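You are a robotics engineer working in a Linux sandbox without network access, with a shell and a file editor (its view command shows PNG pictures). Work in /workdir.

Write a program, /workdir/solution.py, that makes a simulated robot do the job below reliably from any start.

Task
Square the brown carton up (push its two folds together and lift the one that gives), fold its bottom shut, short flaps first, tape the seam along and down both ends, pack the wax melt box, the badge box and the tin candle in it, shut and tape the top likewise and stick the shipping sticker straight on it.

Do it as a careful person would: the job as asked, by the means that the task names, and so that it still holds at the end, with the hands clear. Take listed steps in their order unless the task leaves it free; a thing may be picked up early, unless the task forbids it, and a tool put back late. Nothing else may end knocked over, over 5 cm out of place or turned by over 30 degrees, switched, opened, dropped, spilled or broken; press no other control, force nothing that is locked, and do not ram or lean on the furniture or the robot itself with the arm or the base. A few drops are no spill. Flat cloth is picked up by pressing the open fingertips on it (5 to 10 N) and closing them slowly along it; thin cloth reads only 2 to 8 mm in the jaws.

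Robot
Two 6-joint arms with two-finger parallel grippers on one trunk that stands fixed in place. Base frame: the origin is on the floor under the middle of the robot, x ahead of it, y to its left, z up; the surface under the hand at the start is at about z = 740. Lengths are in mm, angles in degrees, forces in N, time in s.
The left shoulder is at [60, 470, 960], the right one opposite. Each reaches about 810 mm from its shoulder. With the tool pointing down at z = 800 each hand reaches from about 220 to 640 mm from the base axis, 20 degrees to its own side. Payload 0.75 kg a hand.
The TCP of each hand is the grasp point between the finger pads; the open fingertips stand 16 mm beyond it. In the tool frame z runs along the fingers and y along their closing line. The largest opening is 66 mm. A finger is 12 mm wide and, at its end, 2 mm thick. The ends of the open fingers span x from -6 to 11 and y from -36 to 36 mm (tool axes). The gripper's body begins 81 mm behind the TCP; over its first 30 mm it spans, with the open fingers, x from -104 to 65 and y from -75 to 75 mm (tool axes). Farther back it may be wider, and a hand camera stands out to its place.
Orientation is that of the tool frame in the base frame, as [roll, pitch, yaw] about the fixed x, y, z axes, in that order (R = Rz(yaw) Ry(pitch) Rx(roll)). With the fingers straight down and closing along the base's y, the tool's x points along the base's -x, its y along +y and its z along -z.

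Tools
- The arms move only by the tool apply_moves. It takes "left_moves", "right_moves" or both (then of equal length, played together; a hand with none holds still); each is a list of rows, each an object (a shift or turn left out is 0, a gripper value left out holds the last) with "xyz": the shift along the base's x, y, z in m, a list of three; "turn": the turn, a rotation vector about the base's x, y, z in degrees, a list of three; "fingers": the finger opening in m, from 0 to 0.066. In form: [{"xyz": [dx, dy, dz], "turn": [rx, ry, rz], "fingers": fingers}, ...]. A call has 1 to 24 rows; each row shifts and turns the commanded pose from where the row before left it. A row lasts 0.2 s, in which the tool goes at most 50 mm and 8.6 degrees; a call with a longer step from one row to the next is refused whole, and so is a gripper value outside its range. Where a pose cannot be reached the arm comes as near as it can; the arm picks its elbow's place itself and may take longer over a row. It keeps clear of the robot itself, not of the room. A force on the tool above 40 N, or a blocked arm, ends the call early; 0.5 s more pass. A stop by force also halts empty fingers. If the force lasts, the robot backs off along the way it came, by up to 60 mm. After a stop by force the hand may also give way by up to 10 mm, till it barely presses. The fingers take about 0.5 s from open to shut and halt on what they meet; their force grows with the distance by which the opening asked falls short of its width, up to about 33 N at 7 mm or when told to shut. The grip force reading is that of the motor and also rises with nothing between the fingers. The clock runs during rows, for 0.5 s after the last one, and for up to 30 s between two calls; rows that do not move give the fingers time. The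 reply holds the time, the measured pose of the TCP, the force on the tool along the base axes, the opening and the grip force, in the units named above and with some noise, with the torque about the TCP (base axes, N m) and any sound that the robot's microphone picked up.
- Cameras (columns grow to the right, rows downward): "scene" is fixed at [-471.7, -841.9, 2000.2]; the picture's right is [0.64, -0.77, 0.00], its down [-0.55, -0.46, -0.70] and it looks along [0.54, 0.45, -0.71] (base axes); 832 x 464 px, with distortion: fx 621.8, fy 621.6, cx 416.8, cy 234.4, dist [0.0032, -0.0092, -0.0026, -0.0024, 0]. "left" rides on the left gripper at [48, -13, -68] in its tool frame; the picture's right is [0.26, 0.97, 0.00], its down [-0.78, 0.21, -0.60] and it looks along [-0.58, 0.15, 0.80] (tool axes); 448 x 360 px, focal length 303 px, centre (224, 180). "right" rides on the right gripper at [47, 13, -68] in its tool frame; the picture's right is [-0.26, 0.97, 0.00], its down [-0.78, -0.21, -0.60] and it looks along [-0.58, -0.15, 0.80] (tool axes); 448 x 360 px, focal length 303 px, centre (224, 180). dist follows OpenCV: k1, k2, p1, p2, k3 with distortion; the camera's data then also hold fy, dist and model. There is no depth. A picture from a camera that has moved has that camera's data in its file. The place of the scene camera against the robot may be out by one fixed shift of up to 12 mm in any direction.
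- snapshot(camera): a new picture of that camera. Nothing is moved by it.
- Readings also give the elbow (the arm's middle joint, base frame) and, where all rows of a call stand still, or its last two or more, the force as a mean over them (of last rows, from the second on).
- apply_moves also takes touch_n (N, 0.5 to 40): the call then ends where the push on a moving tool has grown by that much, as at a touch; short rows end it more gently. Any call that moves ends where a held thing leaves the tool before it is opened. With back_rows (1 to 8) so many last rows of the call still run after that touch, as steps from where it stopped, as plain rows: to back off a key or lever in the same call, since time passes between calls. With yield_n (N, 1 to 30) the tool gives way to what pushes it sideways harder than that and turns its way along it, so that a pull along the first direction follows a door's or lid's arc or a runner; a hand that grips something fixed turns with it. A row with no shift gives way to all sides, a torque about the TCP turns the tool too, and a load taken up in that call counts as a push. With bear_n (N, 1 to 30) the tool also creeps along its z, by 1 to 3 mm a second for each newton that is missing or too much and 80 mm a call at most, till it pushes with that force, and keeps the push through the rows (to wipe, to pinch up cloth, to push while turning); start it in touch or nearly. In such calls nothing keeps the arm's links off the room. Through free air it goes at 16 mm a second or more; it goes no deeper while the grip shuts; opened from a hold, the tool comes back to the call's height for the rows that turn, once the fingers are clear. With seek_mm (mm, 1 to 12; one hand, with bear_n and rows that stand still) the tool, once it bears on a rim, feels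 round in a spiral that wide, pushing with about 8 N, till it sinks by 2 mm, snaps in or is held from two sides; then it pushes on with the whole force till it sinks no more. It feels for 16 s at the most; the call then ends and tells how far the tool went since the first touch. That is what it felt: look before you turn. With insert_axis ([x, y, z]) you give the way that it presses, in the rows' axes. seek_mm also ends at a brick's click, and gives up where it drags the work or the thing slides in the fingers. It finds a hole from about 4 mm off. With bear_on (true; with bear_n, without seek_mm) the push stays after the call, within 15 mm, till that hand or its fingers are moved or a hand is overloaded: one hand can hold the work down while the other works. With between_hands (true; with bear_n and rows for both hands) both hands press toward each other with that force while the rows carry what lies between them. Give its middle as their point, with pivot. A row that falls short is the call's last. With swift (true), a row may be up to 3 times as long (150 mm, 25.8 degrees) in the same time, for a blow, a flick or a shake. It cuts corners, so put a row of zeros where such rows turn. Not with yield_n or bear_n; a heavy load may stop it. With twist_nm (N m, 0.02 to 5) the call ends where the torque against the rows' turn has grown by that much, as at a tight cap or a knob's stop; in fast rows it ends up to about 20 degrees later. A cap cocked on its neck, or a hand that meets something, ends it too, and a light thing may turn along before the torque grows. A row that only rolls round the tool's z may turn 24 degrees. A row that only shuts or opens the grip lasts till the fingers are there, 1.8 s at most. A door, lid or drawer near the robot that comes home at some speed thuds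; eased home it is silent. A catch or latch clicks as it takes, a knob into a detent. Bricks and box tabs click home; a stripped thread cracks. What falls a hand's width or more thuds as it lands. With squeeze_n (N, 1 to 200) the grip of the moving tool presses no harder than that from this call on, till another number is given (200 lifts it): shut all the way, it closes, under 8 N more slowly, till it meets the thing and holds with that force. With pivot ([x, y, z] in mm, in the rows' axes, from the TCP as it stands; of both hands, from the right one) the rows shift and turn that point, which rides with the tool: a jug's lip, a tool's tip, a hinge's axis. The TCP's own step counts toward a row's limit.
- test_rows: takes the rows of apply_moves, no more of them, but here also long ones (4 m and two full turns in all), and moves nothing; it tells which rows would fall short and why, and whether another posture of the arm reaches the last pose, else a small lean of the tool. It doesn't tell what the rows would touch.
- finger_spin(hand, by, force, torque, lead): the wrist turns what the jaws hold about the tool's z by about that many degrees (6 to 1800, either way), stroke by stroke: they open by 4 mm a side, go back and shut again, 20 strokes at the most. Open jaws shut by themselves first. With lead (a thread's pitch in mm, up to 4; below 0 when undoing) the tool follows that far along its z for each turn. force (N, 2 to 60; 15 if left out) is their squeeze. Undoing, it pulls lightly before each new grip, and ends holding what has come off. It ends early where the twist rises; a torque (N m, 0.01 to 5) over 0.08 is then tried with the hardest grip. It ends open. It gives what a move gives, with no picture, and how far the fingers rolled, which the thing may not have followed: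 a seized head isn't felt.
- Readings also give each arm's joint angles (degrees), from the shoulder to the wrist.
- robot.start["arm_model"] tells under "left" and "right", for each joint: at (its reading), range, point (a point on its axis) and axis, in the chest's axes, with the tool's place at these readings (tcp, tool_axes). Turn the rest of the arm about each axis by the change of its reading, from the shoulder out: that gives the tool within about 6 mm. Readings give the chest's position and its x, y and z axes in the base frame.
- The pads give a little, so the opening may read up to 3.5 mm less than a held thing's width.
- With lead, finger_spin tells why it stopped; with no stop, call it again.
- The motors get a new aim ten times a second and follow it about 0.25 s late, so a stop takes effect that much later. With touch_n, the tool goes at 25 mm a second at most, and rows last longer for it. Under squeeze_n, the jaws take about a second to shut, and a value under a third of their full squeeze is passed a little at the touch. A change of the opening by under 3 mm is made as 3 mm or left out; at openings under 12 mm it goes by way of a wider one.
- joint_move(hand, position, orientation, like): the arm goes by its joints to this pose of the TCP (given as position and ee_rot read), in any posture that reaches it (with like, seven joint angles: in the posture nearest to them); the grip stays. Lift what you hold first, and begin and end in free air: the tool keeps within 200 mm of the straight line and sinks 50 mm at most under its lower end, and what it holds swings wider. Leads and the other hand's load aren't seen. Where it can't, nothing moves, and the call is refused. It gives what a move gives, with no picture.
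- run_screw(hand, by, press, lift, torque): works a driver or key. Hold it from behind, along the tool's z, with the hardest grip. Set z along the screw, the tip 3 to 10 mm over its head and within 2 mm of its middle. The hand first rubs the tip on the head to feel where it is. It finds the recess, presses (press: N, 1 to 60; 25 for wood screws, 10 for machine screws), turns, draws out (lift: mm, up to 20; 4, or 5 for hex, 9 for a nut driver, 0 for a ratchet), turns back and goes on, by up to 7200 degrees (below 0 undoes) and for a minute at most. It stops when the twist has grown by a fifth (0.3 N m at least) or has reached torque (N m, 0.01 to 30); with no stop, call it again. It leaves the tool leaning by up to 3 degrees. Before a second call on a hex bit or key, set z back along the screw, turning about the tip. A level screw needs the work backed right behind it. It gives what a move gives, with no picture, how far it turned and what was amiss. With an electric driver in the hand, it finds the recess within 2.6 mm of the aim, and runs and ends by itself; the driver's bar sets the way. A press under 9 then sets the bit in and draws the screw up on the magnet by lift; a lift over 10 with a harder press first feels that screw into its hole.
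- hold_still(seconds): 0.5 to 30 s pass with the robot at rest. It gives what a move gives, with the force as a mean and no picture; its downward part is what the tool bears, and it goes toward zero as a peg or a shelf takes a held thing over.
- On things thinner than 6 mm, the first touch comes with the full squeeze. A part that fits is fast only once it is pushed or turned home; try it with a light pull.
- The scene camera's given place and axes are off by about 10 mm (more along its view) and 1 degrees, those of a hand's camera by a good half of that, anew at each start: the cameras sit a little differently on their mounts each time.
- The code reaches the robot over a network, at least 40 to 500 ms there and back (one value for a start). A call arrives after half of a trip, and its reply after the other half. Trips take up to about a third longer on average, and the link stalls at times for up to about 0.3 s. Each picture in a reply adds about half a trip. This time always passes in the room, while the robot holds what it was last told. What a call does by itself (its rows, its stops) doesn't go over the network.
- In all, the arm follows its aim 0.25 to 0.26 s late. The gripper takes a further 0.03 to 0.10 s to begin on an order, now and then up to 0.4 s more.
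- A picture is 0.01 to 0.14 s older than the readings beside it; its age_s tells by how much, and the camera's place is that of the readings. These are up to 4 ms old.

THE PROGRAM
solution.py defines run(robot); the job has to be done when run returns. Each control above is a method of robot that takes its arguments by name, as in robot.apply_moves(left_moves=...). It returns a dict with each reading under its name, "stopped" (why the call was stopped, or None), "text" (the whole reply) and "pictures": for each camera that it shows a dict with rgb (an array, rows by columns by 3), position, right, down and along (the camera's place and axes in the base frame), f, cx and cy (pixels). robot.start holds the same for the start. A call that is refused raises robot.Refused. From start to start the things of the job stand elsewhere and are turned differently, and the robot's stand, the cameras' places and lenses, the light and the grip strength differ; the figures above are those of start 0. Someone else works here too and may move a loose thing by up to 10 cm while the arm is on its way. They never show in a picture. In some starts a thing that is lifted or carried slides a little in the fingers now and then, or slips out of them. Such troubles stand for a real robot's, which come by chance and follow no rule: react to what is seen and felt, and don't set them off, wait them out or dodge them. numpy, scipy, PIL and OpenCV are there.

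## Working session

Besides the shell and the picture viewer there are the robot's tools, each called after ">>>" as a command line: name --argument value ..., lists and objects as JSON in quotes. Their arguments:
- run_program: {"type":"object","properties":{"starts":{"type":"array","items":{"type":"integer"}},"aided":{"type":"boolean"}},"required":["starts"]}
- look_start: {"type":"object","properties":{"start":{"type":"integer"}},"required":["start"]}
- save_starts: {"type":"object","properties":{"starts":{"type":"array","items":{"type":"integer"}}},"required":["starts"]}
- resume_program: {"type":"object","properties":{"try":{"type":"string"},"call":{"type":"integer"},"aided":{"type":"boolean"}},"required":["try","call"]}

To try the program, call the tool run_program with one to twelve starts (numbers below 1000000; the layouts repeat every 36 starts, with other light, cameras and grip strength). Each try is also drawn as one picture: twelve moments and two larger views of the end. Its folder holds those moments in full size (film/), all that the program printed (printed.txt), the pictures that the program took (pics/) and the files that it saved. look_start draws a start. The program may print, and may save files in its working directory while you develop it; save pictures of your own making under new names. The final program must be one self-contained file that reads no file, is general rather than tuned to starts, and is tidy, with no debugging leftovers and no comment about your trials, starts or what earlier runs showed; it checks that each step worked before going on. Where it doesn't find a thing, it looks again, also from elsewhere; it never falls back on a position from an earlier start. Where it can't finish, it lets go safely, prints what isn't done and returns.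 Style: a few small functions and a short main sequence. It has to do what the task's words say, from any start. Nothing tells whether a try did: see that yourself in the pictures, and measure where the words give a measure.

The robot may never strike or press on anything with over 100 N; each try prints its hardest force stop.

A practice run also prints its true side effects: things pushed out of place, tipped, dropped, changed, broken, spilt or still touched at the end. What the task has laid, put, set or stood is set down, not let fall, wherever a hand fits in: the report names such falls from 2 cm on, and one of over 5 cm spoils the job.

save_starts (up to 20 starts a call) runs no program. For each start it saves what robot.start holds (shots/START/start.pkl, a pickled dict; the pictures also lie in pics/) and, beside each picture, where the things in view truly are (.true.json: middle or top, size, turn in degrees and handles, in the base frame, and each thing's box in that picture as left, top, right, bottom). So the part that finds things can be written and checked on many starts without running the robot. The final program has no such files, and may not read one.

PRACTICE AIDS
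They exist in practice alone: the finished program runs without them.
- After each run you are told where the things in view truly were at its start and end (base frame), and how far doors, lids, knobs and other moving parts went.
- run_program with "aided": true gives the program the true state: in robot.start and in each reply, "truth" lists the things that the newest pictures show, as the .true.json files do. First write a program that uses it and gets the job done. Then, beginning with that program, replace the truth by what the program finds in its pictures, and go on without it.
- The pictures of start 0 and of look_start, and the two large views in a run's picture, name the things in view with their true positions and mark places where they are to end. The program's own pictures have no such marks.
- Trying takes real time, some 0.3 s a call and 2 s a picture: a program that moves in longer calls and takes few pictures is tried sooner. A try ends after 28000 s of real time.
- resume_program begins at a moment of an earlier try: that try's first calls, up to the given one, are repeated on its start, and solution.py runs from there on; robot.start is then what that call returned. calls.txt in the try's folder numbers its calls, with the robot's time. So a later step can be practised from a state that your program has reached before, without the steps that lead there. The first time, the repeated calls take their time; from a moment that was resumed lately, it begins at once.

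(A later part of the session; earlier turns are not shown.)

```bash
cd /workdir; cat src/p7_carton.py; cat tools/dev.py; cat tools/bd tools/mock.py tools/mockall
```

```text
# ---------------------------------------------------------------- erecting the carton

SETTING_TIME = 15
SQUARING_PLACES = [(375 - 5 * k, -280 - 11 * k, -90) for k in range(8)]
STANDING_PLACES = [(345 - 10 * k, -120 - 5 * k, -62) for k in range(4)]
PACKING_PLACES = [(315 - x, -60 - y, -62) for y in (0, 10, 20, 30) for x in (0, 12)]
SEALING_PLACES = [(370, -110, 0), (365, -120, -7), (360, -130, -14), (350, -145, -20), (350, -160, -22)]


def slide_flat(job):
    """Draws the flat carton, under two pressing fingertips, to where both hands reach its folds."""
    rig, arm, carton = job.rig, job.rig.right, job.see_carton()

    def sheared(place):
        return Carton(place[0], place[1] + 128, place[2], 135).parts()

    place = job.clear_place(SQUARING_PLACES, sheared)
    if carton.skew > 45 or carton.is_at(place, 14, 5):
        return True
    aside = [carton.put((max(carton.x, 410), place[1], carton.angle))] if abs(wrap(carton.angle - place[2])) > 40 else []

    def path_at(along, across):
        way = [Pose(c.at(along, across, 6), frame(-UP, -c.w), OPEN) for c in [carton, *aside, carton.put(place)]]
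        return [way[0].moved(above), *way, way[-1].moved(above)]

    above = (80 + 150 * sind(carton.skew)) * UP
    path = arm.easiest([path_at(30, -20), path_at(80, -40), path_at(125, -40)])
    job.approach({arm: path}, carton.put(place))
    rig.go(arm, path[1].moved(10 * UP), step=20, free=carton.skew < 8)
    rig.touch_table([arm])
    level = (arm.pose.p[2] - path[1].p[2]) * UP
    rig.go(arm, *[pose.moved(level).pushing(-9 * UP) for pose in path[1:-1]], step=20, turn=5)
    rig.go(arm, path[-2].moved(level), path[-1])
    rig.leave(arm)


def seat_on_folds(job, carton):
    """Sets the shut fingertips against both folds, each at the height of its crease, and pushes them together."""
    rig, (left, right), u = job.rig, job.rig.arms, carton.u
    corner = carton.at(-105 - 75 * cosd(carton.skew), 0, 0)
    folds = {left: corner - u, right: corner + 361 * u}
    rise = {left: 1.9 * UP, right: 6.5 * UP + 150 * (slope(u, carton.skew) - slope(u, 2)) * (carton.skew > 8)}

    def path_at(arm, lean):
        beside = Pose(folds[arm] - 13 * arm.side * u, frame(leaning(-arm.side * u, lean), arm.side * carton.w), 0)
        return [beside.moved(80 * UP).opened(OPEN), beside.moved(10 * UP)]

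    paths = {arm: arm.easiest([path_at(arm, lean) for lean in (28, 32, 36)]) for arm in rig.arms}
    job.approach(paths, carton.squared())
    job.guesses += [carton.squared(60), carton.squared(25)]
    rig.move({arm: [path[0].opened(0)] * 2 + path[1:] for arm, path in paths.items()}, free=True)
    heights = rig.touch_table(rig.arms)
    seats = {arm: Pose(folds[arm] + (heights[arm] - TABLE) * UP + rise[arm], arm.goal.R) for arm in rig.arms}
    trim = {arm: ZERO for arm in rig.arms}
    for _ in range(4):
        rig.move({arm: [seat.moved(-16 * arm.side * u + 8 * UP), seat.moved(-8 * arm.side * u + trim[arm]),
                        seat.moved(trim[arm]).pushing(3 * arm.side * u)] for arm, seat in seats.items()}, step=5)
        errors = {arm: seat.p[2] - arm.pose.p[2] for arm, seat in seats.items()}
        if max(map(abs, errors.values())) < .8:
            break
        trim = {arm: trim[arm] + .7 * errors[arm] * UP for arm in rig.arms}
    seats = {arm: seat._replace(p=arm.pose.p) for arm, seat in seats.items()}
    rig.move({arm: [seat.pushing(np.interp(carton.skew, (8, 35), (19, 8)) * arm.side * u)] for arm, seat in seats.items()})
    return seats[left], seats[right]


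def seat_on_roof(job, carton):
    """For a carton that is nearly square: the left fingertips back its lower fold, the right ones press on its roof."""
    rig, (left, right), u, shear = job.rig, job.rig.arms, carton.u, 75 * cosd(carton.skew)
    stop = Pose(carton.at(-109 - shear, 0, 7), frame(leaning(-u, 41), carton.w), 0)
    seat = Pose(carton.at(70 + shear, 0, 150 * sind(carton.skew) + 2 * BOARD), frame(-UP, -carton.w), 0)
    paths = {left: [stop.moved(-40 * u + 90 * UP).opened(OPEN), stop.moved(-15 * u)],
             right: [seat.moved(80 * UP).opened(OPEN), seat.moved(15 * UP)]}
    job.approach(paths, carton.squared())
    rig.move({arm: [path[0].opened(0)] * 4 + path[1:] for arm, path in paths.items()}, free=True)
    rig.move({left: [stop], right: [seat.pushing(-5 * UP)]}, step=5)
    return stop._replace(p=left.pose.p), seat._replace(p=right.pose.p)


def square_up(job):
    """Lifts the fold that gives while pushing both together, and on past square, since the creases spring back.

    The left hand backs the carton as long as there is room for it; then the right one presses it to the table.
    """
    if job.see_carton().skew > 82:
        return True
    job.repeat(slide_flat)
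    rig, (left, right), carton = job.rig, job.rig.arms, job.carton
    stop, seat = (seat_on_folds if carton.skew < 60 else seat_on_roof)(job, carton)
    u, first = carton.u, carton.skew if carton.skew > 8 else 2
    pivot, length = seat.moved(-150 * slope(u, first)), 150
    ducked = stop._replace(R=frame(leaning(-u, 41), carton.w))
    for angle in [a for a in (6, 10, 16, *range(24, 113, 8), 122, 132) if a > first]:
        push = (np.interp(angle, (2, 35, 95, 130), (0, 2.5, 2.5, 5)) * slope(u, angle + 90)
                - np.interp(angle, (8, 35, 65, 85, 96, 104, 112, 130), (20, 12, 10, 16, 13, 8, 6, 4)) * slope(u, angle))
        paths = {right: [pivot.moved(length * slope(u, angle)).pushing(push)]}
        if angle < 90:
            paths[left] = [stop.towards(ducked, np.interp(angle, (30, 70), (0, 1))).pushing(-(push @ u) * u)]
        elif left.goal.p[2] < TABLE + 50:
            rig.go(left, ducked, ducked.moved(-8 * u + 10 * UP), ducked.moved(-20 * u + 60 * UP), ducked.moved(-90 * u + 180 * UP))
        rig.move(paths, step=6)
        length -= .6 * right.lag @ slope(u, angle)
        if abs(length - 150) > 12:
            raise Trouble("the fold did not give")
    rig.wait(SETTING_TIME)
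    rig.go(right, *[pivot.moved((length + 3) * slope(u, angle)) for angle in (125, 112, 100, 88, 76)], step=8)
    rig.go(right, right.goal.moved(40 * u + 40 * UP))
    rig.leave(left, right)


def stand_on_end(job):
    """Pinches the bottom flap of the lying carton's roof and swings the carton up, to stand on its top flaps."""
    rig, arm, carton = job.rig, job.rig.left, job.see_carton()
    if carton.stance == "inverted":
        return True
    place = job.clear_place(STANDING_PLACES, lambda place: Carton(*place, stance="inverted").parts())
    depth = 75 * sind(carton.skew) + BOARD / 2
    fingers = frame(vec(sind(50), 0, -cosd(50)), -X)

    def swing(part, lift):
        x, y, angle = carton[:3] + part * (vec(*place) - carton[:3])
        tilt = 90 * part
        body = on_table(x, y, angle, 126 * sind(tilt) + (depth + BOARD / 2) * cosd(tilt) + lift)
        pinch = vec(75 * cosd(carton.skew) - 28, depth + 6 * min(1, 5 * part), 102)
        return body.carry(Pose(ZERO, rotation((90 - tilt) * X))).carry(Pose(pinch, rotation(-max(7, 25 - tilt) * X) @ fingers))

    way = [swing(part, 20 * min(1, 3 * part)) for part in np.linspace(0, 1, 10)] + [swing(1, -1)]
    before = way[0].moved(-55 * way[0].R[:, 2]).opened(60)
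    job.approach({arm: [before.moved(70 * UP), before, *way]}, Carton(*place, stance="inverted"))
    rig.go(arm, before, free=True)
    rig.go(arm, way[0].opened(40), step=15)
    rig.take_hold(arm, BOARD)
    rig.go(arm, *way[1:-1], step=20, turn=6)
    rig.go(arm, way[-1], step=5)
    rig.grip(arm, 28)
    rig.go(arm, way[-1].moved(60 * UP), step=20)
    rig.leave(arm)


# ---------------------------------------------------------------- the flaps

def on_flap(carton, out, angle, radius, distance):
    """A point that far from the hinge and off the outer face of the upper flap on one side, bent in by the angle."""
    long = abs(out @ carton.w) > .5
    hinge = carton.pose.p + (HALF_WIDTH * out + LONG_HINGE * UP if long else HALF_LENGTH * out + SHORT_HINGE * UP)
    return hinge + radius * slope(out, angle + 90) + distance * slope(out, angle)


def drag(job, places):
    """Takes the carton by its right long flap and draws it to the first of the places that is clear."""
    rig, arm, carton = job.rig, job.rig.right, job.see_carton()
    place = job.clear_place(places, lambda place: carton.put(place).parts())
    if carton.is_at(place, 12, 6):
        return True
    stops = [carton.put(carton[:3] + part * (vec(*place) - carton[:3])) for part in np.linspace(0, 1, 5)]
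    for k in (1, 2, 3):
        shifts = [(*stops[k].at(0, -aside, 0)[:2], stops[k].angle) for aside in (0, 10, 20, 30)]
        stops[k] = carton.put(job.clear_place(shifts, lambda place: carton.put(place).parts()))

    def path_with(side):
        way = [Pose(on_flap(c, -c.w, c.right, 52, 0), frame(-slope(-c.w, c.right + 90), side * c.u)) for c in stops]
        return [way[0].moved(-60 * way[0].R[:, 2]).opened(50), *way, way[-1].moved(-50 * way[-1].R[:, 2])]

    path = arm.easiest([path_with(-1), path_with(1)])
    job.approach({arm: path}, carton.put(place))
    rig.go(arm, path[1], step=20, free=True)
    rig.take_hold(arm, BOARD)
    rig.go(arm, *[pose.moved(3 * UP) for pose in path[1:-1]], path[-2], step=15, turn=5)
    rig.grip(arm, 40)
    rig.go(arm, path[-1], step=20)
    rig.leave(arm)


def bend(job, sides, first, last, stance, outcome):
    """Bends two opposite flaps at once, each with shut fingertips, and holds them till the creases have set.

    stance(angle) gives the fingertips' distance from the hinge and the hand's lean.
    """
    rig, carton, way = job.rig, job.carton, np.sign(last - first)
    angles = np.linspace(first, last, int(abs(last - first) / 11) + 2)
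    back = np.linspace(last, first + .3 * (last - first), 6)

    def path_with(out, roll, lower):
        def tip(angle, distance):
            radius, lean = stance(angle)
            axes = frame(leaning(out, lean + lower), -out) @ rotation(roll * UP)
            return Pose(on_flap(carton, out, angle, radius, way * distance), axes, 0)

        return [tip(first, 22).moved(70 * UP).opened(OPEN), tip(first, 22), *[tip(angle, 5) for angle in angles],
                *[tip(angle, 8) for angle in back], tip(back[-1], 8).moved(80 * UP)]

    paths = {arm: arm.easiest(path_with(out, roll, lower) for lower in (0, 5, 10) for roll in (0, 25, -25))
             for arm, out in sides.items()}
    job.approach(paths, outcome)
    rig.move({arm: [path[0].opened(0)] * 3 + path[1:2] for arm, path in paths.items()}, step=25, free=True)
    extra = {arm: 0 for arm in sides}
    for k in [*range(len(angles)), len(angles) - 1]:
        inward = {arm: -way * slope(out, angles[k]) for arm, out in sides.items()}
        push = min(7, abs(angles[k] - first) / 2)
        rig.move({arm: [paths[arm][2 + k].pushing((push + extra[arm]) * inward[arm])] for arm in sides}, step=8)
        lags = {arm: arm.lag @ inward[arm] for arm in sides}
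        extra = {arm: np.clip(extra[arm] + .3 * lags[arm], -4, 7) for arm in sides}
        if max(lags.values()) > 14:
            raise Trouble("a flap is jammed")
    rig.wait(SETTING_TIME)
    rig.move({arm: path[2 + len(angles):] for arm, path in paths.items()}, step=10)
    rig.leave(*sides)


def fold_short_flaps(job):
    """They go well past level, so that they spring back to about level."""
    carton = job.see_carton()
    bend(job, {job.rig.left: -carton.u, job.rig.right: carton.u}, min(carton.near, carton.far, 40), DEEPEST,
         lambda angle: (np.interp(angle, (40, 80), (55, 42)), np.interp(angle, (70, 140), (35, 6))),
         carton._replace(near=88, far=88))
    return True


def fold_long_flaps(job):
    carton = job.see_carton()
    if min(carton.left, carton.right) > 38:
        return True
    bend(job, {arm: arm.side * carton.w for arm in job.rig.arms}, min(carton.left, carton.right), 88,
         lambda angle: (58, 35), carton._replace(left=52, right=52))


DEEPEST = 150

# ================================================================ DEV
import pickle, base64, time, traceback, sys
np.set_printoptions(precision=1, suppress=True, linewidth=220)
_LOG=None; SHOTS=[]; TRUTH={}; CALLS=[0]; STATES={}
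def log(*a):
    global _LOG
    if _LOG is None: _LOG=open('log.txt','w')
    print(*a,file=_LOG,flush=True)
class Spy:
    def __init__(s,r): s.r=r; s.start=r.start; s.Refused=r.Refused; s.last=r.start; s.note(r.start)
    def note(s,r):
        s.truth={t['name'].replace('brown carton ',''):t for t in r.get('truth') or []}; TRUTH.update(s.truth)
    def __getattr__(s,n):
        if n.startswith('__'): raise AttributeError(n)
        def f(**k):
            try: r=getattr(s.r,n)(**k)
            except s.Refused as e: log('      ! REFUSED',n,str(e)[:120]); raise
            CALLS[0]+=1; s.note(r)
            if n!='snapshot': s.last=r
            s.extra=[l for l in r['text'].split('\n') if not l.startswith(('left_','right_','chest','time','stops so')) and 'joints allow' not in l]
            if n!='snapshot' and s.extra: log('      !',' | '.join(s.extra)[:200])
            return r
        return f
def _caller(n=1):
    f=sys._getframe(2); names=[]
    while f and len(names)<n:
        if f.f_code.co_name not in('go','grip','move','_move','<lambda>','<listcomp>','<genexpr>','run','look','_view'): names.append(f.f_code.co_name)
        f=f.f_back
    return '<'.join(names)
I=lambda v:' '.join(str(int(round(x))) for x in v)
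F1=lambda v:' '.join('%.1f'%x for x in v)
_m=Rig.move
def _move(s,paths,*a,**k):
    try: _m(s,paths,*a,**k)
    finally:
        for arm in paths: log(f'[{CALLS[0]}]',_caller(),arm.name[0],F1(arm.pose.p),'e',F1(-arm.lag),'F',I(arm.force),'P',I(arm.goal.push),('Mz %.2f'%(arm.pose.R[:,2]@arm.torque) if arm.weight else ''),'op',arm.opening,'q',I(arm.q))
Rig.move=_move
_j=Rig.jump
def _jump(s,arm,q,*a,**k):
    _j(s,arm,q,*a,**k); log(f'[{CALLS[0]}] jump',arm.name[0],I(arm.pose.p),'q',I(arm.q))
Rig.jump=_jump
def _view(s,arm=None):
    name=arm.name if arm else 'scene'; pic=s.robot.snapshot(camera=name)['pictures'][name]; v=View(s,arm,pic); v.truth=dict(s.robot.truth); v.n=CALLS[0]
    cv2.imwrite(f'v{v.n:03d}_{name}.png',pic['rgb'][...,::-1])
    SHOTS.append(dict(n=v.n,cam=name,pic={k:x for k,x in pic.items() if k!='rgb'},q=v.q,truth=v.truth,by=_caller(2),opening=arm.opening if arm else None,poses=[(a.pose.p,a.pose.R) for a in s.arms]))
    pickle.dump(dict(shots=SHOTS,cal=[(a.offsets,a.shift,tuple(a.mount[:2]),tuple(a.given_mount[:2])) for a in s.arms],scene=s.scene_error,
        tones={(a.name if a else 'scene'):t for a,t in s.table_tones.items()},fingers=[None if a.finger_mask is None else np.packbits(a.finger_mask>0) for a in s.arms]),open('shots.pkl','wb'))
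    return v
Rig.view=_view
def true_carton(T):
    ths=[T[n]['now'] if n!='back wall' else 180-T[n]['now'] for n in ('left wall','right wall','back wall') if n in T]
    if not ths: return None
    th=ths[0]; e=vec(cosd(th),0,sind(th)); H=[vec(-105,0,0),vec(105,0,0),vec(105,0,0)+150*e,vec(-105,0,0)+150*e]; M=[];W=[]; fl={}
    for k,n in enumerate(['front','right','back','left']):
        d=unit(H[(k+1)%4]-H[k]); c=(H[k]+H[(k+1)%4])/2+1.75*np.cross([0,1,0],d); key='brown carton' if k==0 else n+' wall'
        if key in T: M.append(c); W.append(T[key]['centre'])
        for end,sg in (('top',1),('bottom',-1)):
            t=T.get(f'{n} {end} flap')
            if t: M.append(c+sg*vec(0,(51,47)[k%2],0)); W.append(t['pivot']); fl[n[0]+end[0]]=round(t['now'])
    if len(M)<3: return None
    M=np.array(M);W=np.array(W); R=Rotation.align_vectors(W-W.mean(0),M-M.mean(0))[0].as_matrix(); c=W.mean(0)-R@M.mean(0)+R@(75*e)
    return f"{F1(c)} az {bearing(R[:,0]):.1f} uz {R[2,0]:.2f} vz {R[2,1]:.2f} th {th:.0f} "+' '.join(f'{k}={v}' for k,v in fl.items())
def union(views):
    T={}
    for v in views: T.update(v.truth)
    return T
_fc=fit_carton
def fit_carton(views,guesses,*a,**k):
    t=time.time(); c,q=_fc(views,guesses,*a,**k)
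    log(f'  ## [{CALLS[0]}] {_caller()} {c.stance} {F1(c[:4])} flaps {I(c[4:8])} q {q:.2f} ({time.time()-t:.0f}s) | true',true_carton(union(views))); return c,q
QS=[]; _bf=best_fit
def best_fit(*a,**k):
    r=_bf(*a,**k); QS.append(r[1]); return r
_loc=Thing.locate
def _locate(s,views,*a,**k):
    QS.clear()
    ok=_loc(s,views,*a,**k); t=union(views).get({'tape gun':'red tape gun','sticker':'label feeder'}.get(s.name,s.name))
    log(f'  ## [{CALLS[0]}] {_caller()} {s.name}',F1([*s.pose.p[:2],bearing(s.pose.R[:,0])]) if ok else 'NOT FOUND',F1(10*np.array(QS[-2:])),'| true',t and (t['centre'],t['yaw'],t['tilt'])); return ok
Thing.locate=_locate
_ti=Trouble.__init__
def _tinit(s,*a): _ti(s,*a); log('  ## TROUBLE',*a)
Trouble.__init__=_tinit
def enc(o,job):
    if isinstance(o,(Pose,Carton)): return ('@',type(o).__name__,[enc(x,job) for x in o])
    if isinstance(o,Thing): return ('@','thing',o.name)
    if isinstance(o,Arm): return ('@','arm',o.name)
    if isinstance(o,View): return None
    if isinstance(o,list): return [enc(x,job) for x in o]
    if isinstance(o,dict): return ('@','dict',[(enc(k,job),enc(v,job)) for k,v in o.items()])
    if isinstance(o,np.ndarray) and o.size>10000: return ('@','mask',np.packbits(o>0))
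    return o
def dec(o,job):
    if isinstance(o,list): return [dec(x,job) for x in o]
    if isinstance(o,tuple) and o and isinstance(o[0],str) and o[0]=='@':
        k,v=o[1:]
        if k=='thing': return [t for t in things(job) if t.name==v][0]
        if k=='arm': return getattr(job.rig,v)
        if k=='dict': return {dec(a,job):dec(b,job) for a,b in v}
        if k=='mask': return np.float32(np.unpackbits(v).reshape(360,448))
        return globals()[k](*[dec(x,job) for x in v])
    return o
things=lambda job:(*job.goods,job.gun,job.feeder)
def objs(job): return [job,job.rig,*job.rig.arms,*things(job)]
SKIP={'rig','robot','goods','gun','feeder','left','right','arms','views','home','parts','solids','colours','size','period'}
def save(job,name):
    import zlib
    STATES[name]=(CALLS[0],base64.b64encode(zlib.compress(pickle.dumps([{k:enc(v,job) for k,v in o.__dict__.items() if k not in SKIP} for o in objs(job)]))).decode())
    pickle.dump(STATES,open('states.pkl','wb'))
def restore(job):
    import zlib
    CALLS[0]=STATE[0]
    for o,d in zip(objs(job),pickle.loads(zlib.decompress(base64.b64decode(STATE[1])))): o.__dict__.update({k:dec(v,job) for k,v in d.items()})
def begin(robot):
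    spy=Spy(robot)
    if STATE: spy.start=dict(spy.start,pictures={h:dict(position=[0,0,0],along=[0,0,1],right=[1,0,0]) for h in('left','right')})
    job=Job(spy)
    if STATE: restore(job)
    return job
def run(robot):
    job=begin(robot); names=[f.__name__ for f in STEPS]; t0=time.time()
    for step in STEPS[names.index(FIRST) if FIRST else 0:names.index(LAST)+1 if LAST else None]:
        save(job,step.__name__); log(f'==== {step.__name__} call {CALLS[0]} real {time.time()-t0:.0f} sim {job.rig.robot.last["time"]}')
        try: step(job)
        except Exception: log('==== FAILED',traceback.format_exc()[-700:]); print('FAILED',step.__name__); return
    save(job,'end'); log(f'==== end call {CALLS[0]} real {time.time()-t0:.0f} sim {job.rig.robot.last["time"]}')
#!/usr/bin/env python3
# bd [last=STEP] [from=RUN:STEP[:ASSTEP]] [x=file]
import sys,glob,pickle
o=dict(a.split('=') for a in sys.argv[1:]); st=first=None
if 'from' in o:
    r,first,*as_=o['from'].split(':'); d=sorted(glob.glob(f'/workdir/runs/{r}*'))[0]; st=pickle.load(open(d+'/states.pkl','rb'))[first]; first=(as_ or [first])[0]; print('resume',d.split('/')[-1],'call',st[0])
s=''.join(open(f).read() for f in sorted(glob.glob('/workdir/src/p*.py')))
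s+=f"\nSTATE={st!r}\nFIRST={first!r}\nLAST={o.get('last')!r}\n"+open('/workdir/tools/dev.py').read()
if 'x' in o: s+=open(f"/workdir/tools/{o['x']}.py").read()
compile(s,'solution.py','exec'); open('/workdir/solution.py','w').write(s)
import sys,glob,time,traceback,collections,os,json
sys.path.insert(0,'/workdir/tools')
from layouts import truth
exec(''.join(open(f).read() for f in sorted(glob.glob('/workdir/src/p*.py'))))
np.set_printoptions(precision=0,suppress=True,linewidth=200)
W={}
def caller():
    f=sys._getframe(2); names=[]
    while f:
        if f.f_code.co_name=='repeat': return names[-1]
        names.append(f.f_code.co_name); f=f.f_back
    return names[0]
def note(k,v,extra=''):
    if v<W.get(k,(1e9,))[0]: W[k]=(round(float(v)),extra)
class Rig(Rig):
    def __init__(s,r):
        s.left=Arm('left',1,vec(340,220,1030)); s.right=Arm('right',-1,vec(360,-400,1030)); s.arms=(s.left,s.right); s.heard=''
        for a in s.arms:
            a.mount=Pose(vec(48,-13*a.side,-84),frame(vec(-.58,.15*a.side,.8),vec(.26*a.side,.97,0))); s.jump(a,vec(45,15,85,0,80,45)); a.opening=66; a.force=a.torque=ZERO
    def jump(s,a,q): a.q=q; a.pose=a.goal=a.forward(q)
    def move(s,paths,step=40,turn=7,**k):
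        c=caller()
        for a,path in paths.items():
            for p in path:
                n=a.goal.steps_to(p,30,12)
                for i in range(1,n+1):
                    x=a.goal.towards(p,i/n); a.q=a.nearest(a.postures(x),a.q); e=a.follow([x],a.q)[0]; note((c,a.name[0],'ease'),e,(x.p,a.q))
                    H=cloud(placed(x,HAND_PARTS))
                    if x.p[2]<950:
                        note((c,a.name[0],'feeder'),s.feeder.query(H,distance_upper_bound=40)[0].min())
                        note((c,a.name[0],'platform'),np.maximum(H[:,0]-170,H[:,2]-833).min(),x.p)
                a.pose=a.goal=p.opened(None)
                if p.fingers is not None: a.opening=p.fingers
        s.heard+='rip snap'
    def take_hold(s,a,w,**k): a.opening=w
    def touch_table(s,arms): return {a:742 for a in arms}
    def wait(s,t): pass
    def view(s,a=None): return None
    def withdraw(s): raise
Thing.locate=lambda s,*a,**k:True
fit_carton=lambda v,g:(g[0],1)
if os.path.exists('/workdir/tools/mock_extra.py'): exec(open('/workdir/tools/mock_extra.py').read())
_cp=Job.clear_place
def cp(s,places,sweep):
    p=_cp(s,places,sweep); g=gap(s.rig.feeder,sweep(p)); note((caller(),'carton','feeder'),g,np.array(p))
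    if places.index(p): W[(caller(),'place',str(np.round(p)))]=(0,'')
    return p
Job.clear_place=cp
_carry=carry
def carry(job,arm,good,path):
    W[('carry',good.name[:3],arm.name[0],str(path[1].p[:2]),str(path[-1].p[:2]),round(np.degrees(np.arccos(min(1,-path[1].R[2,2])))))]=(-1 if '-c' in sys.argv else 99,''); _carry(job,arm,good,path)
EXTRA=json.load(open('/workdir/tools/truths.json')) if os.path.exists('/workdir/tools/truths.json') else {}
def setup(s):
    T=truth(s); T.update(EXTRA.get(str(s),{})); job=Job(None)
    for t,n in zip((*job.goods,job.gun),('wax melt box','badge box','tin candle','red tape gun')):
        d=T.get(n) or dict(centre=(450,-620) if 'gun' in n else (240,420),yaw=0); t.pose=t.lying(*d['centre'][:2],d['yaw'])
    k=T['shipping sticker']; job.feeder.pose=job.feeder.lying(*(vec(*k['centre'])+26*heading(k['yaw']+90))[:2],k['yaw']+90); job.gun_place=job.gun.pose
    c=T.get('brown carton') or dict(centre=(420,-250,0),yaw=-90); job.carton=Carton(*(vec(*c['centre'])+75*heading(c['yaw']))[:2],c['yaw'],2)
    job.rig.feeder=cKDTree(cloud(placed(job.feeder.pose,job.feeder.solids)))
    return job
if __name__=='__main__':
  S=[int(a) for a in sys.argv[1:] if a.isdigit()] or range(36)
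  for s in S:
    W.clear(); job=setup(s); t=time.time()
    try:
        for step in STEPS[1:]: step(job)
    except Exception as e: print(s,'FAIL',step.__name__,traceback.format_exc()[-500:] if not isinstance(e,Trouble) else e)
    lim={'ease':4,'feeder':10,'platform':10}
    print(s,'%.0fs'%(time.time()-t),*[f"\n    {' '.join(map(str,k))} {v[0]} {v[1]}".replace('array','') for k,v in W.items() if v[0]<lim.get(k[2],1) or '-v' in sys.argv and v[0]<40])
#!/bin/bash
cd /workdir; (python3 tools/mock.py "$@" $(seq 0 17) > /tmp/m1.txt 2>&1 &  python3 tools/mock.py "$@" $(seq 18 35) > /tmp/m2.txt 2>&1; wait); cat /tmp/m1.txt /tmp/m2.txt | grep -v '^[0-9]* [0-9]*s$' | tr -s ' ' | tr -d '.'
```

```bash
cd /workdir; ls runs | tail -8
```

```text
077_start16
077_start3
077_start31
078_start0
078_start13
079_start0
079_start13
080_start0
```

```bash
cd /workdir; time tools/mockall | head -40
```

```text
8 FAIL long_flaps the left arm cannot follow its path
8 4s 
 park l platform 1 [231 -15 752] 
 slide_flat place [ 340 -357 -90] 0 
 square_up l ease 0 (([ 340, -176, 744]), ([ 62, 70, 37, 24, 43, -132])) 
 drag place [ 350 -145 -20] 0 
9 6s 
 slide_flat place [ 370 -291 -90] 0 
12 2s 
 park l feeder 9 
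13 4s 
 slide_flat place [ 350 -335 -90] 0 
 drag place [ 360 -130 -14] 0 
20 3s 
 slide_flat place [ 355 -324 -90] 0 
 drag place [ 360 -130 -14] 0 
22 4s 
 park l ease 2 (([571, 31, 752]), ([ 47, 68, 37, -25, 55, 54]))
23 4s 
 park r feeder 5 
24 3s 
 park l feeder 9 
30 3s 
 park l platform -13 [272 325 793] 
 slide_flat r ease 2 (([426, -3, 831]), ([ 52, 62, 27, 0, 90, -36]))
real	0m55.839s
user	1m47.879s
sys	0m0.337s
```

```bash
cd /workdir; grep -h '====' runs/079_start0/log.txt runs/079_start13/log.txt runs/080_start0/log.txt 2>/dev/null || (ls runs/079_start0; cat tools/lg); nproc; cat tools/e51.py tools/e54.py tools/e55.py
```

```text
==== find_everything call 0 real 0 sim 0.0
==== clear_the_bench call 40 real 141 sim 48.1
==== erect call 99 real 403 sim 160.3
==== FAILED Traceback (most recent call last):
==== find_everything call 0 real 0 sim 0.0
==== clear_the_bench call 42 real 150 sim 51.9
==== erect call 126 real 518 sim 201.6
==== stand call 345 real 1411 sim 516.5
==== FAILED Traceback (most recent call last):
==== erect call 99 real 0 sim 160.5
==== stand call 218 real 545 sim 331.2
==== short_flaps call 235 real 635 sim 358.8
==== long_flaps call 261 real 811 sim 407.5
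==== FAILED Traceback (most recent call last):
2
def run(robot):
    b=Bot(robot)
    for h in SIDE: b.bias[h]*=0
    B=truth_box(b); u=unit(B['R'][:,0]*A(1,1,0)); w=np.cross(UP,u); c=B['c']*A(1,1,0)+866*UP; c1=A(385,-70,0)
    def pose(h,ph,d=0,up=0,F=0):
        s=SIDE[h]; be=12*(1-ph/90); z=740+max(108*sind(ph)+126*cosd(ph),108*sind(ph)-54*cosd(ph))+up
        cc=c+(c1-c)*ph/180; cc[2]=z
        return cc+s*w*(78.5+d+max(11*sind(be),-6*sind(be))),rot(w,ph)@frame(-s*w*cosd(be)-UP*sind(be),x=UP),66,-s*w*F
    for h in SIDE:
        m,q=trace(h,[pose(h,a,0,20)[:2] for a in range(0,181,15)]); log(h,m,q[0],q[len(q)//2],q[-1],b.q(h))
        p,R=pose(h,0,70,80)[:2]; b.jump(h,p,R,like=q[0])
    b.play({h:[pose(h,0,20)] for h in SIDE},free=True)
    b.play({h:[pose(h,0,0)] for h in SIDE},step=8)
    b.play({h:[pose(h,0,0,F=9)] for h in SIDE},step=8); truth_box(b)
    for a in (0,45,90,135,180):
        b.play({h:[pose(h,x,0,20,9) for x in range(max(0,a-30),a+1,15)] for h in SIDE},step=20,turn=6,tag=f'ph{a}'); truth_box(b)
    b.play({h:[pose(h,180,0,-3,9)] for h in SIDE},step=8); truth_box(b)
    b.play({h:[pose(h,180,0,0,0),pose(h,180,25,0,0),pose(h,180,40,170,0)] for h in SIDE},step=15); truth_box(b)
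    B=truth_box(b); u=-unit(B['R'][:,0]*A(1,1,0)); w=np.cross(UP,u); c=B['c']*A(1,1,0)+845*UP; log(u)
    def at(h,ph,r=58,off=7): s=SIDE[h]; return c+s*w*75+r*(-s*w*sind(ph)+UP*cosd(ph))+off*(s*w*cosd(ph)+UP*sind(ph))
    RS={h:frame(-s*w*sind(28)-UP*cosd(28),x=-s*w) for h,s in SIDE.items()}
    for h in SIDE:
        p=at(h,0,off=-25)+60*UP+SIDE[h]*w*30; m,Q=trace(h,[(p,RS[h])]+[(at(h,a),RS[h]) for a in (0,-45,-90)]); log(h,m,Q[0],b.q(h)); b.jump(h,p+SIDE[h]*w*60,RS[h],like=Q[0]); b.go(h,p,f=0,free=True)
    b.play({h:[(at(h,0,off=-22),RS[h],0)] for h in SIDE},free=True,step=15); truth_box(b)
    F={h:0 for h in SIDE}
    for a in (-8,-16,-28,-40,-52,-64,-76,-88,-100,-112):
        n={h:s*w*cosd(a)+UP*sind(a) for h,s in SIDE.items()}
        b.play({h:[(at(h,a,off=-np.interp(a,[-28,0],[4,16])),RS[h],0,n[h]*(min(7,-a/2)+F[h]))] for h in SIDE},step=8,tag=f'ph{a}')
        for h in SIDE: F[h]=np.clip(F[h]+.3*(b.goal[h][0]-b.at(h))@n[h],-4,7)
        if a in (-16,-40,-64,-88,-112): truth_box(b)
    robot.hold_still(seconds=15)
    b.play({h:[(at(h,a,off=-6),RS[h]) for a in (-100,-85,-70,-55)]+[(at(h,-45)+A(0,10*SIDE[h],90),RS[h])] for h in SIDE},step=10); truth_box(b)
    robot.hold_still(seconds=20); truth_box(b)
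def run(robot):
    b=Bot(robot)
    u=az(-1); w=np.cross(UP,u); c=A(401,-70,920.5)+30*w
    R0=b.goal['left'][1]; k=np.sign(R0[:,0]@w)
    RL=lambda L:frame(u*cosd(L)-UP*sind(L),x=k*w)
    def see(tag=''):
        b.T={}; b.snap('right'); t=b.T.get('shipping sticker')
        if t: log('   ',tag,np.round(A((t['centre']-c)@u,(t['centre']-c)@w,(t['centre']-c)[2])),t['yaw'],t['tilt'],t['foot_top_z'])
    b.go('right',A(400,-350,1100),DOWN,66); look(b,'right',c+20*UP,A(0,1,-.3),260)
    b.go('left',A(370,200,1010),RL(30)); b.go('left',c-25*u+85*UP,RL(30),free=True); see()
    for a,z in ((-25,65),(-25,55),(-28,45),(-34,35),(-39,25),(-42,15),(-44,8),(-45,3)):
        b.go('left',c+a*u+z*UP,step=6); see(f'{a} {z}')
    b.grip('left',8); see('open')
    for a,z in ((-52,6),(-60,10),(-75,20),(-100,40)):
        b.go('left',c+a*u+z*UP,step=6); see(f'{a} {z}')
    b.snap('scene')
def run(robot):
    b=Bot(robot)
    u=az(-1); w=np.cross(UP,u); c=A(401,-70,920.5)+30*w
    def see(tag='',cam='scene'):
        b.T={}; b.snap(cam); t=b.T.get('shipping sticker')
        if t: log('   ',tag,np.round(A((t['centre']-c)@u,(t['centre']-c)@w,(t['centre']-c)[2])),t['yaw'],t['tilt'],t['foot_top_z'],[k for k in t if k not in('name','centre','size','yaw','tilt','foot_top_z','box')])
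    RR=lambda L:frame(w*sind(L)-UP*cosd(L),x=w)
    b.go('right',c+10*u+70*UP-110*w,RR(25),20); b.go("right",c+22*u+30*UP,free=True); b.go('right',c+26*u+8*UP,free=True,step=10); see('',"right")
    b.go('right',c+26*u,F=-8*UP,step=5); see('pressed far','right')
    b.go('right',c+26*u+12*UP);b.go('right',c-0*u+12*UP,step=10); b.go('right',c-0*u,F=-11*UP,step=5); see('pressed','right')
    b.grip('left',10); see('open','right')
    for a,z in ((-49,3),(-54,4),(-60,6),(-75,12),(-100,40)):
        b.go('left',c+a*u+z*UP,step=6); see(f'{a} {z}','right')
    b.by('left',A(0,150,60)); b.go('right',c-0*u+20*UP); see('off','right')
    for a in (-22,-42,26,0):
        b.go('right',c+a*u+15*UP,step=10); b.go('right',c+a*u,F=-8*UP,step=5); b.go('right',c+a*u+15*UP); see(f'dab {a}','right')
    b.by('right',A(0,-150,80)); look(b,'right',c+10*UP,A(0,1,-.3),200); see('end','right'); see('end')
```

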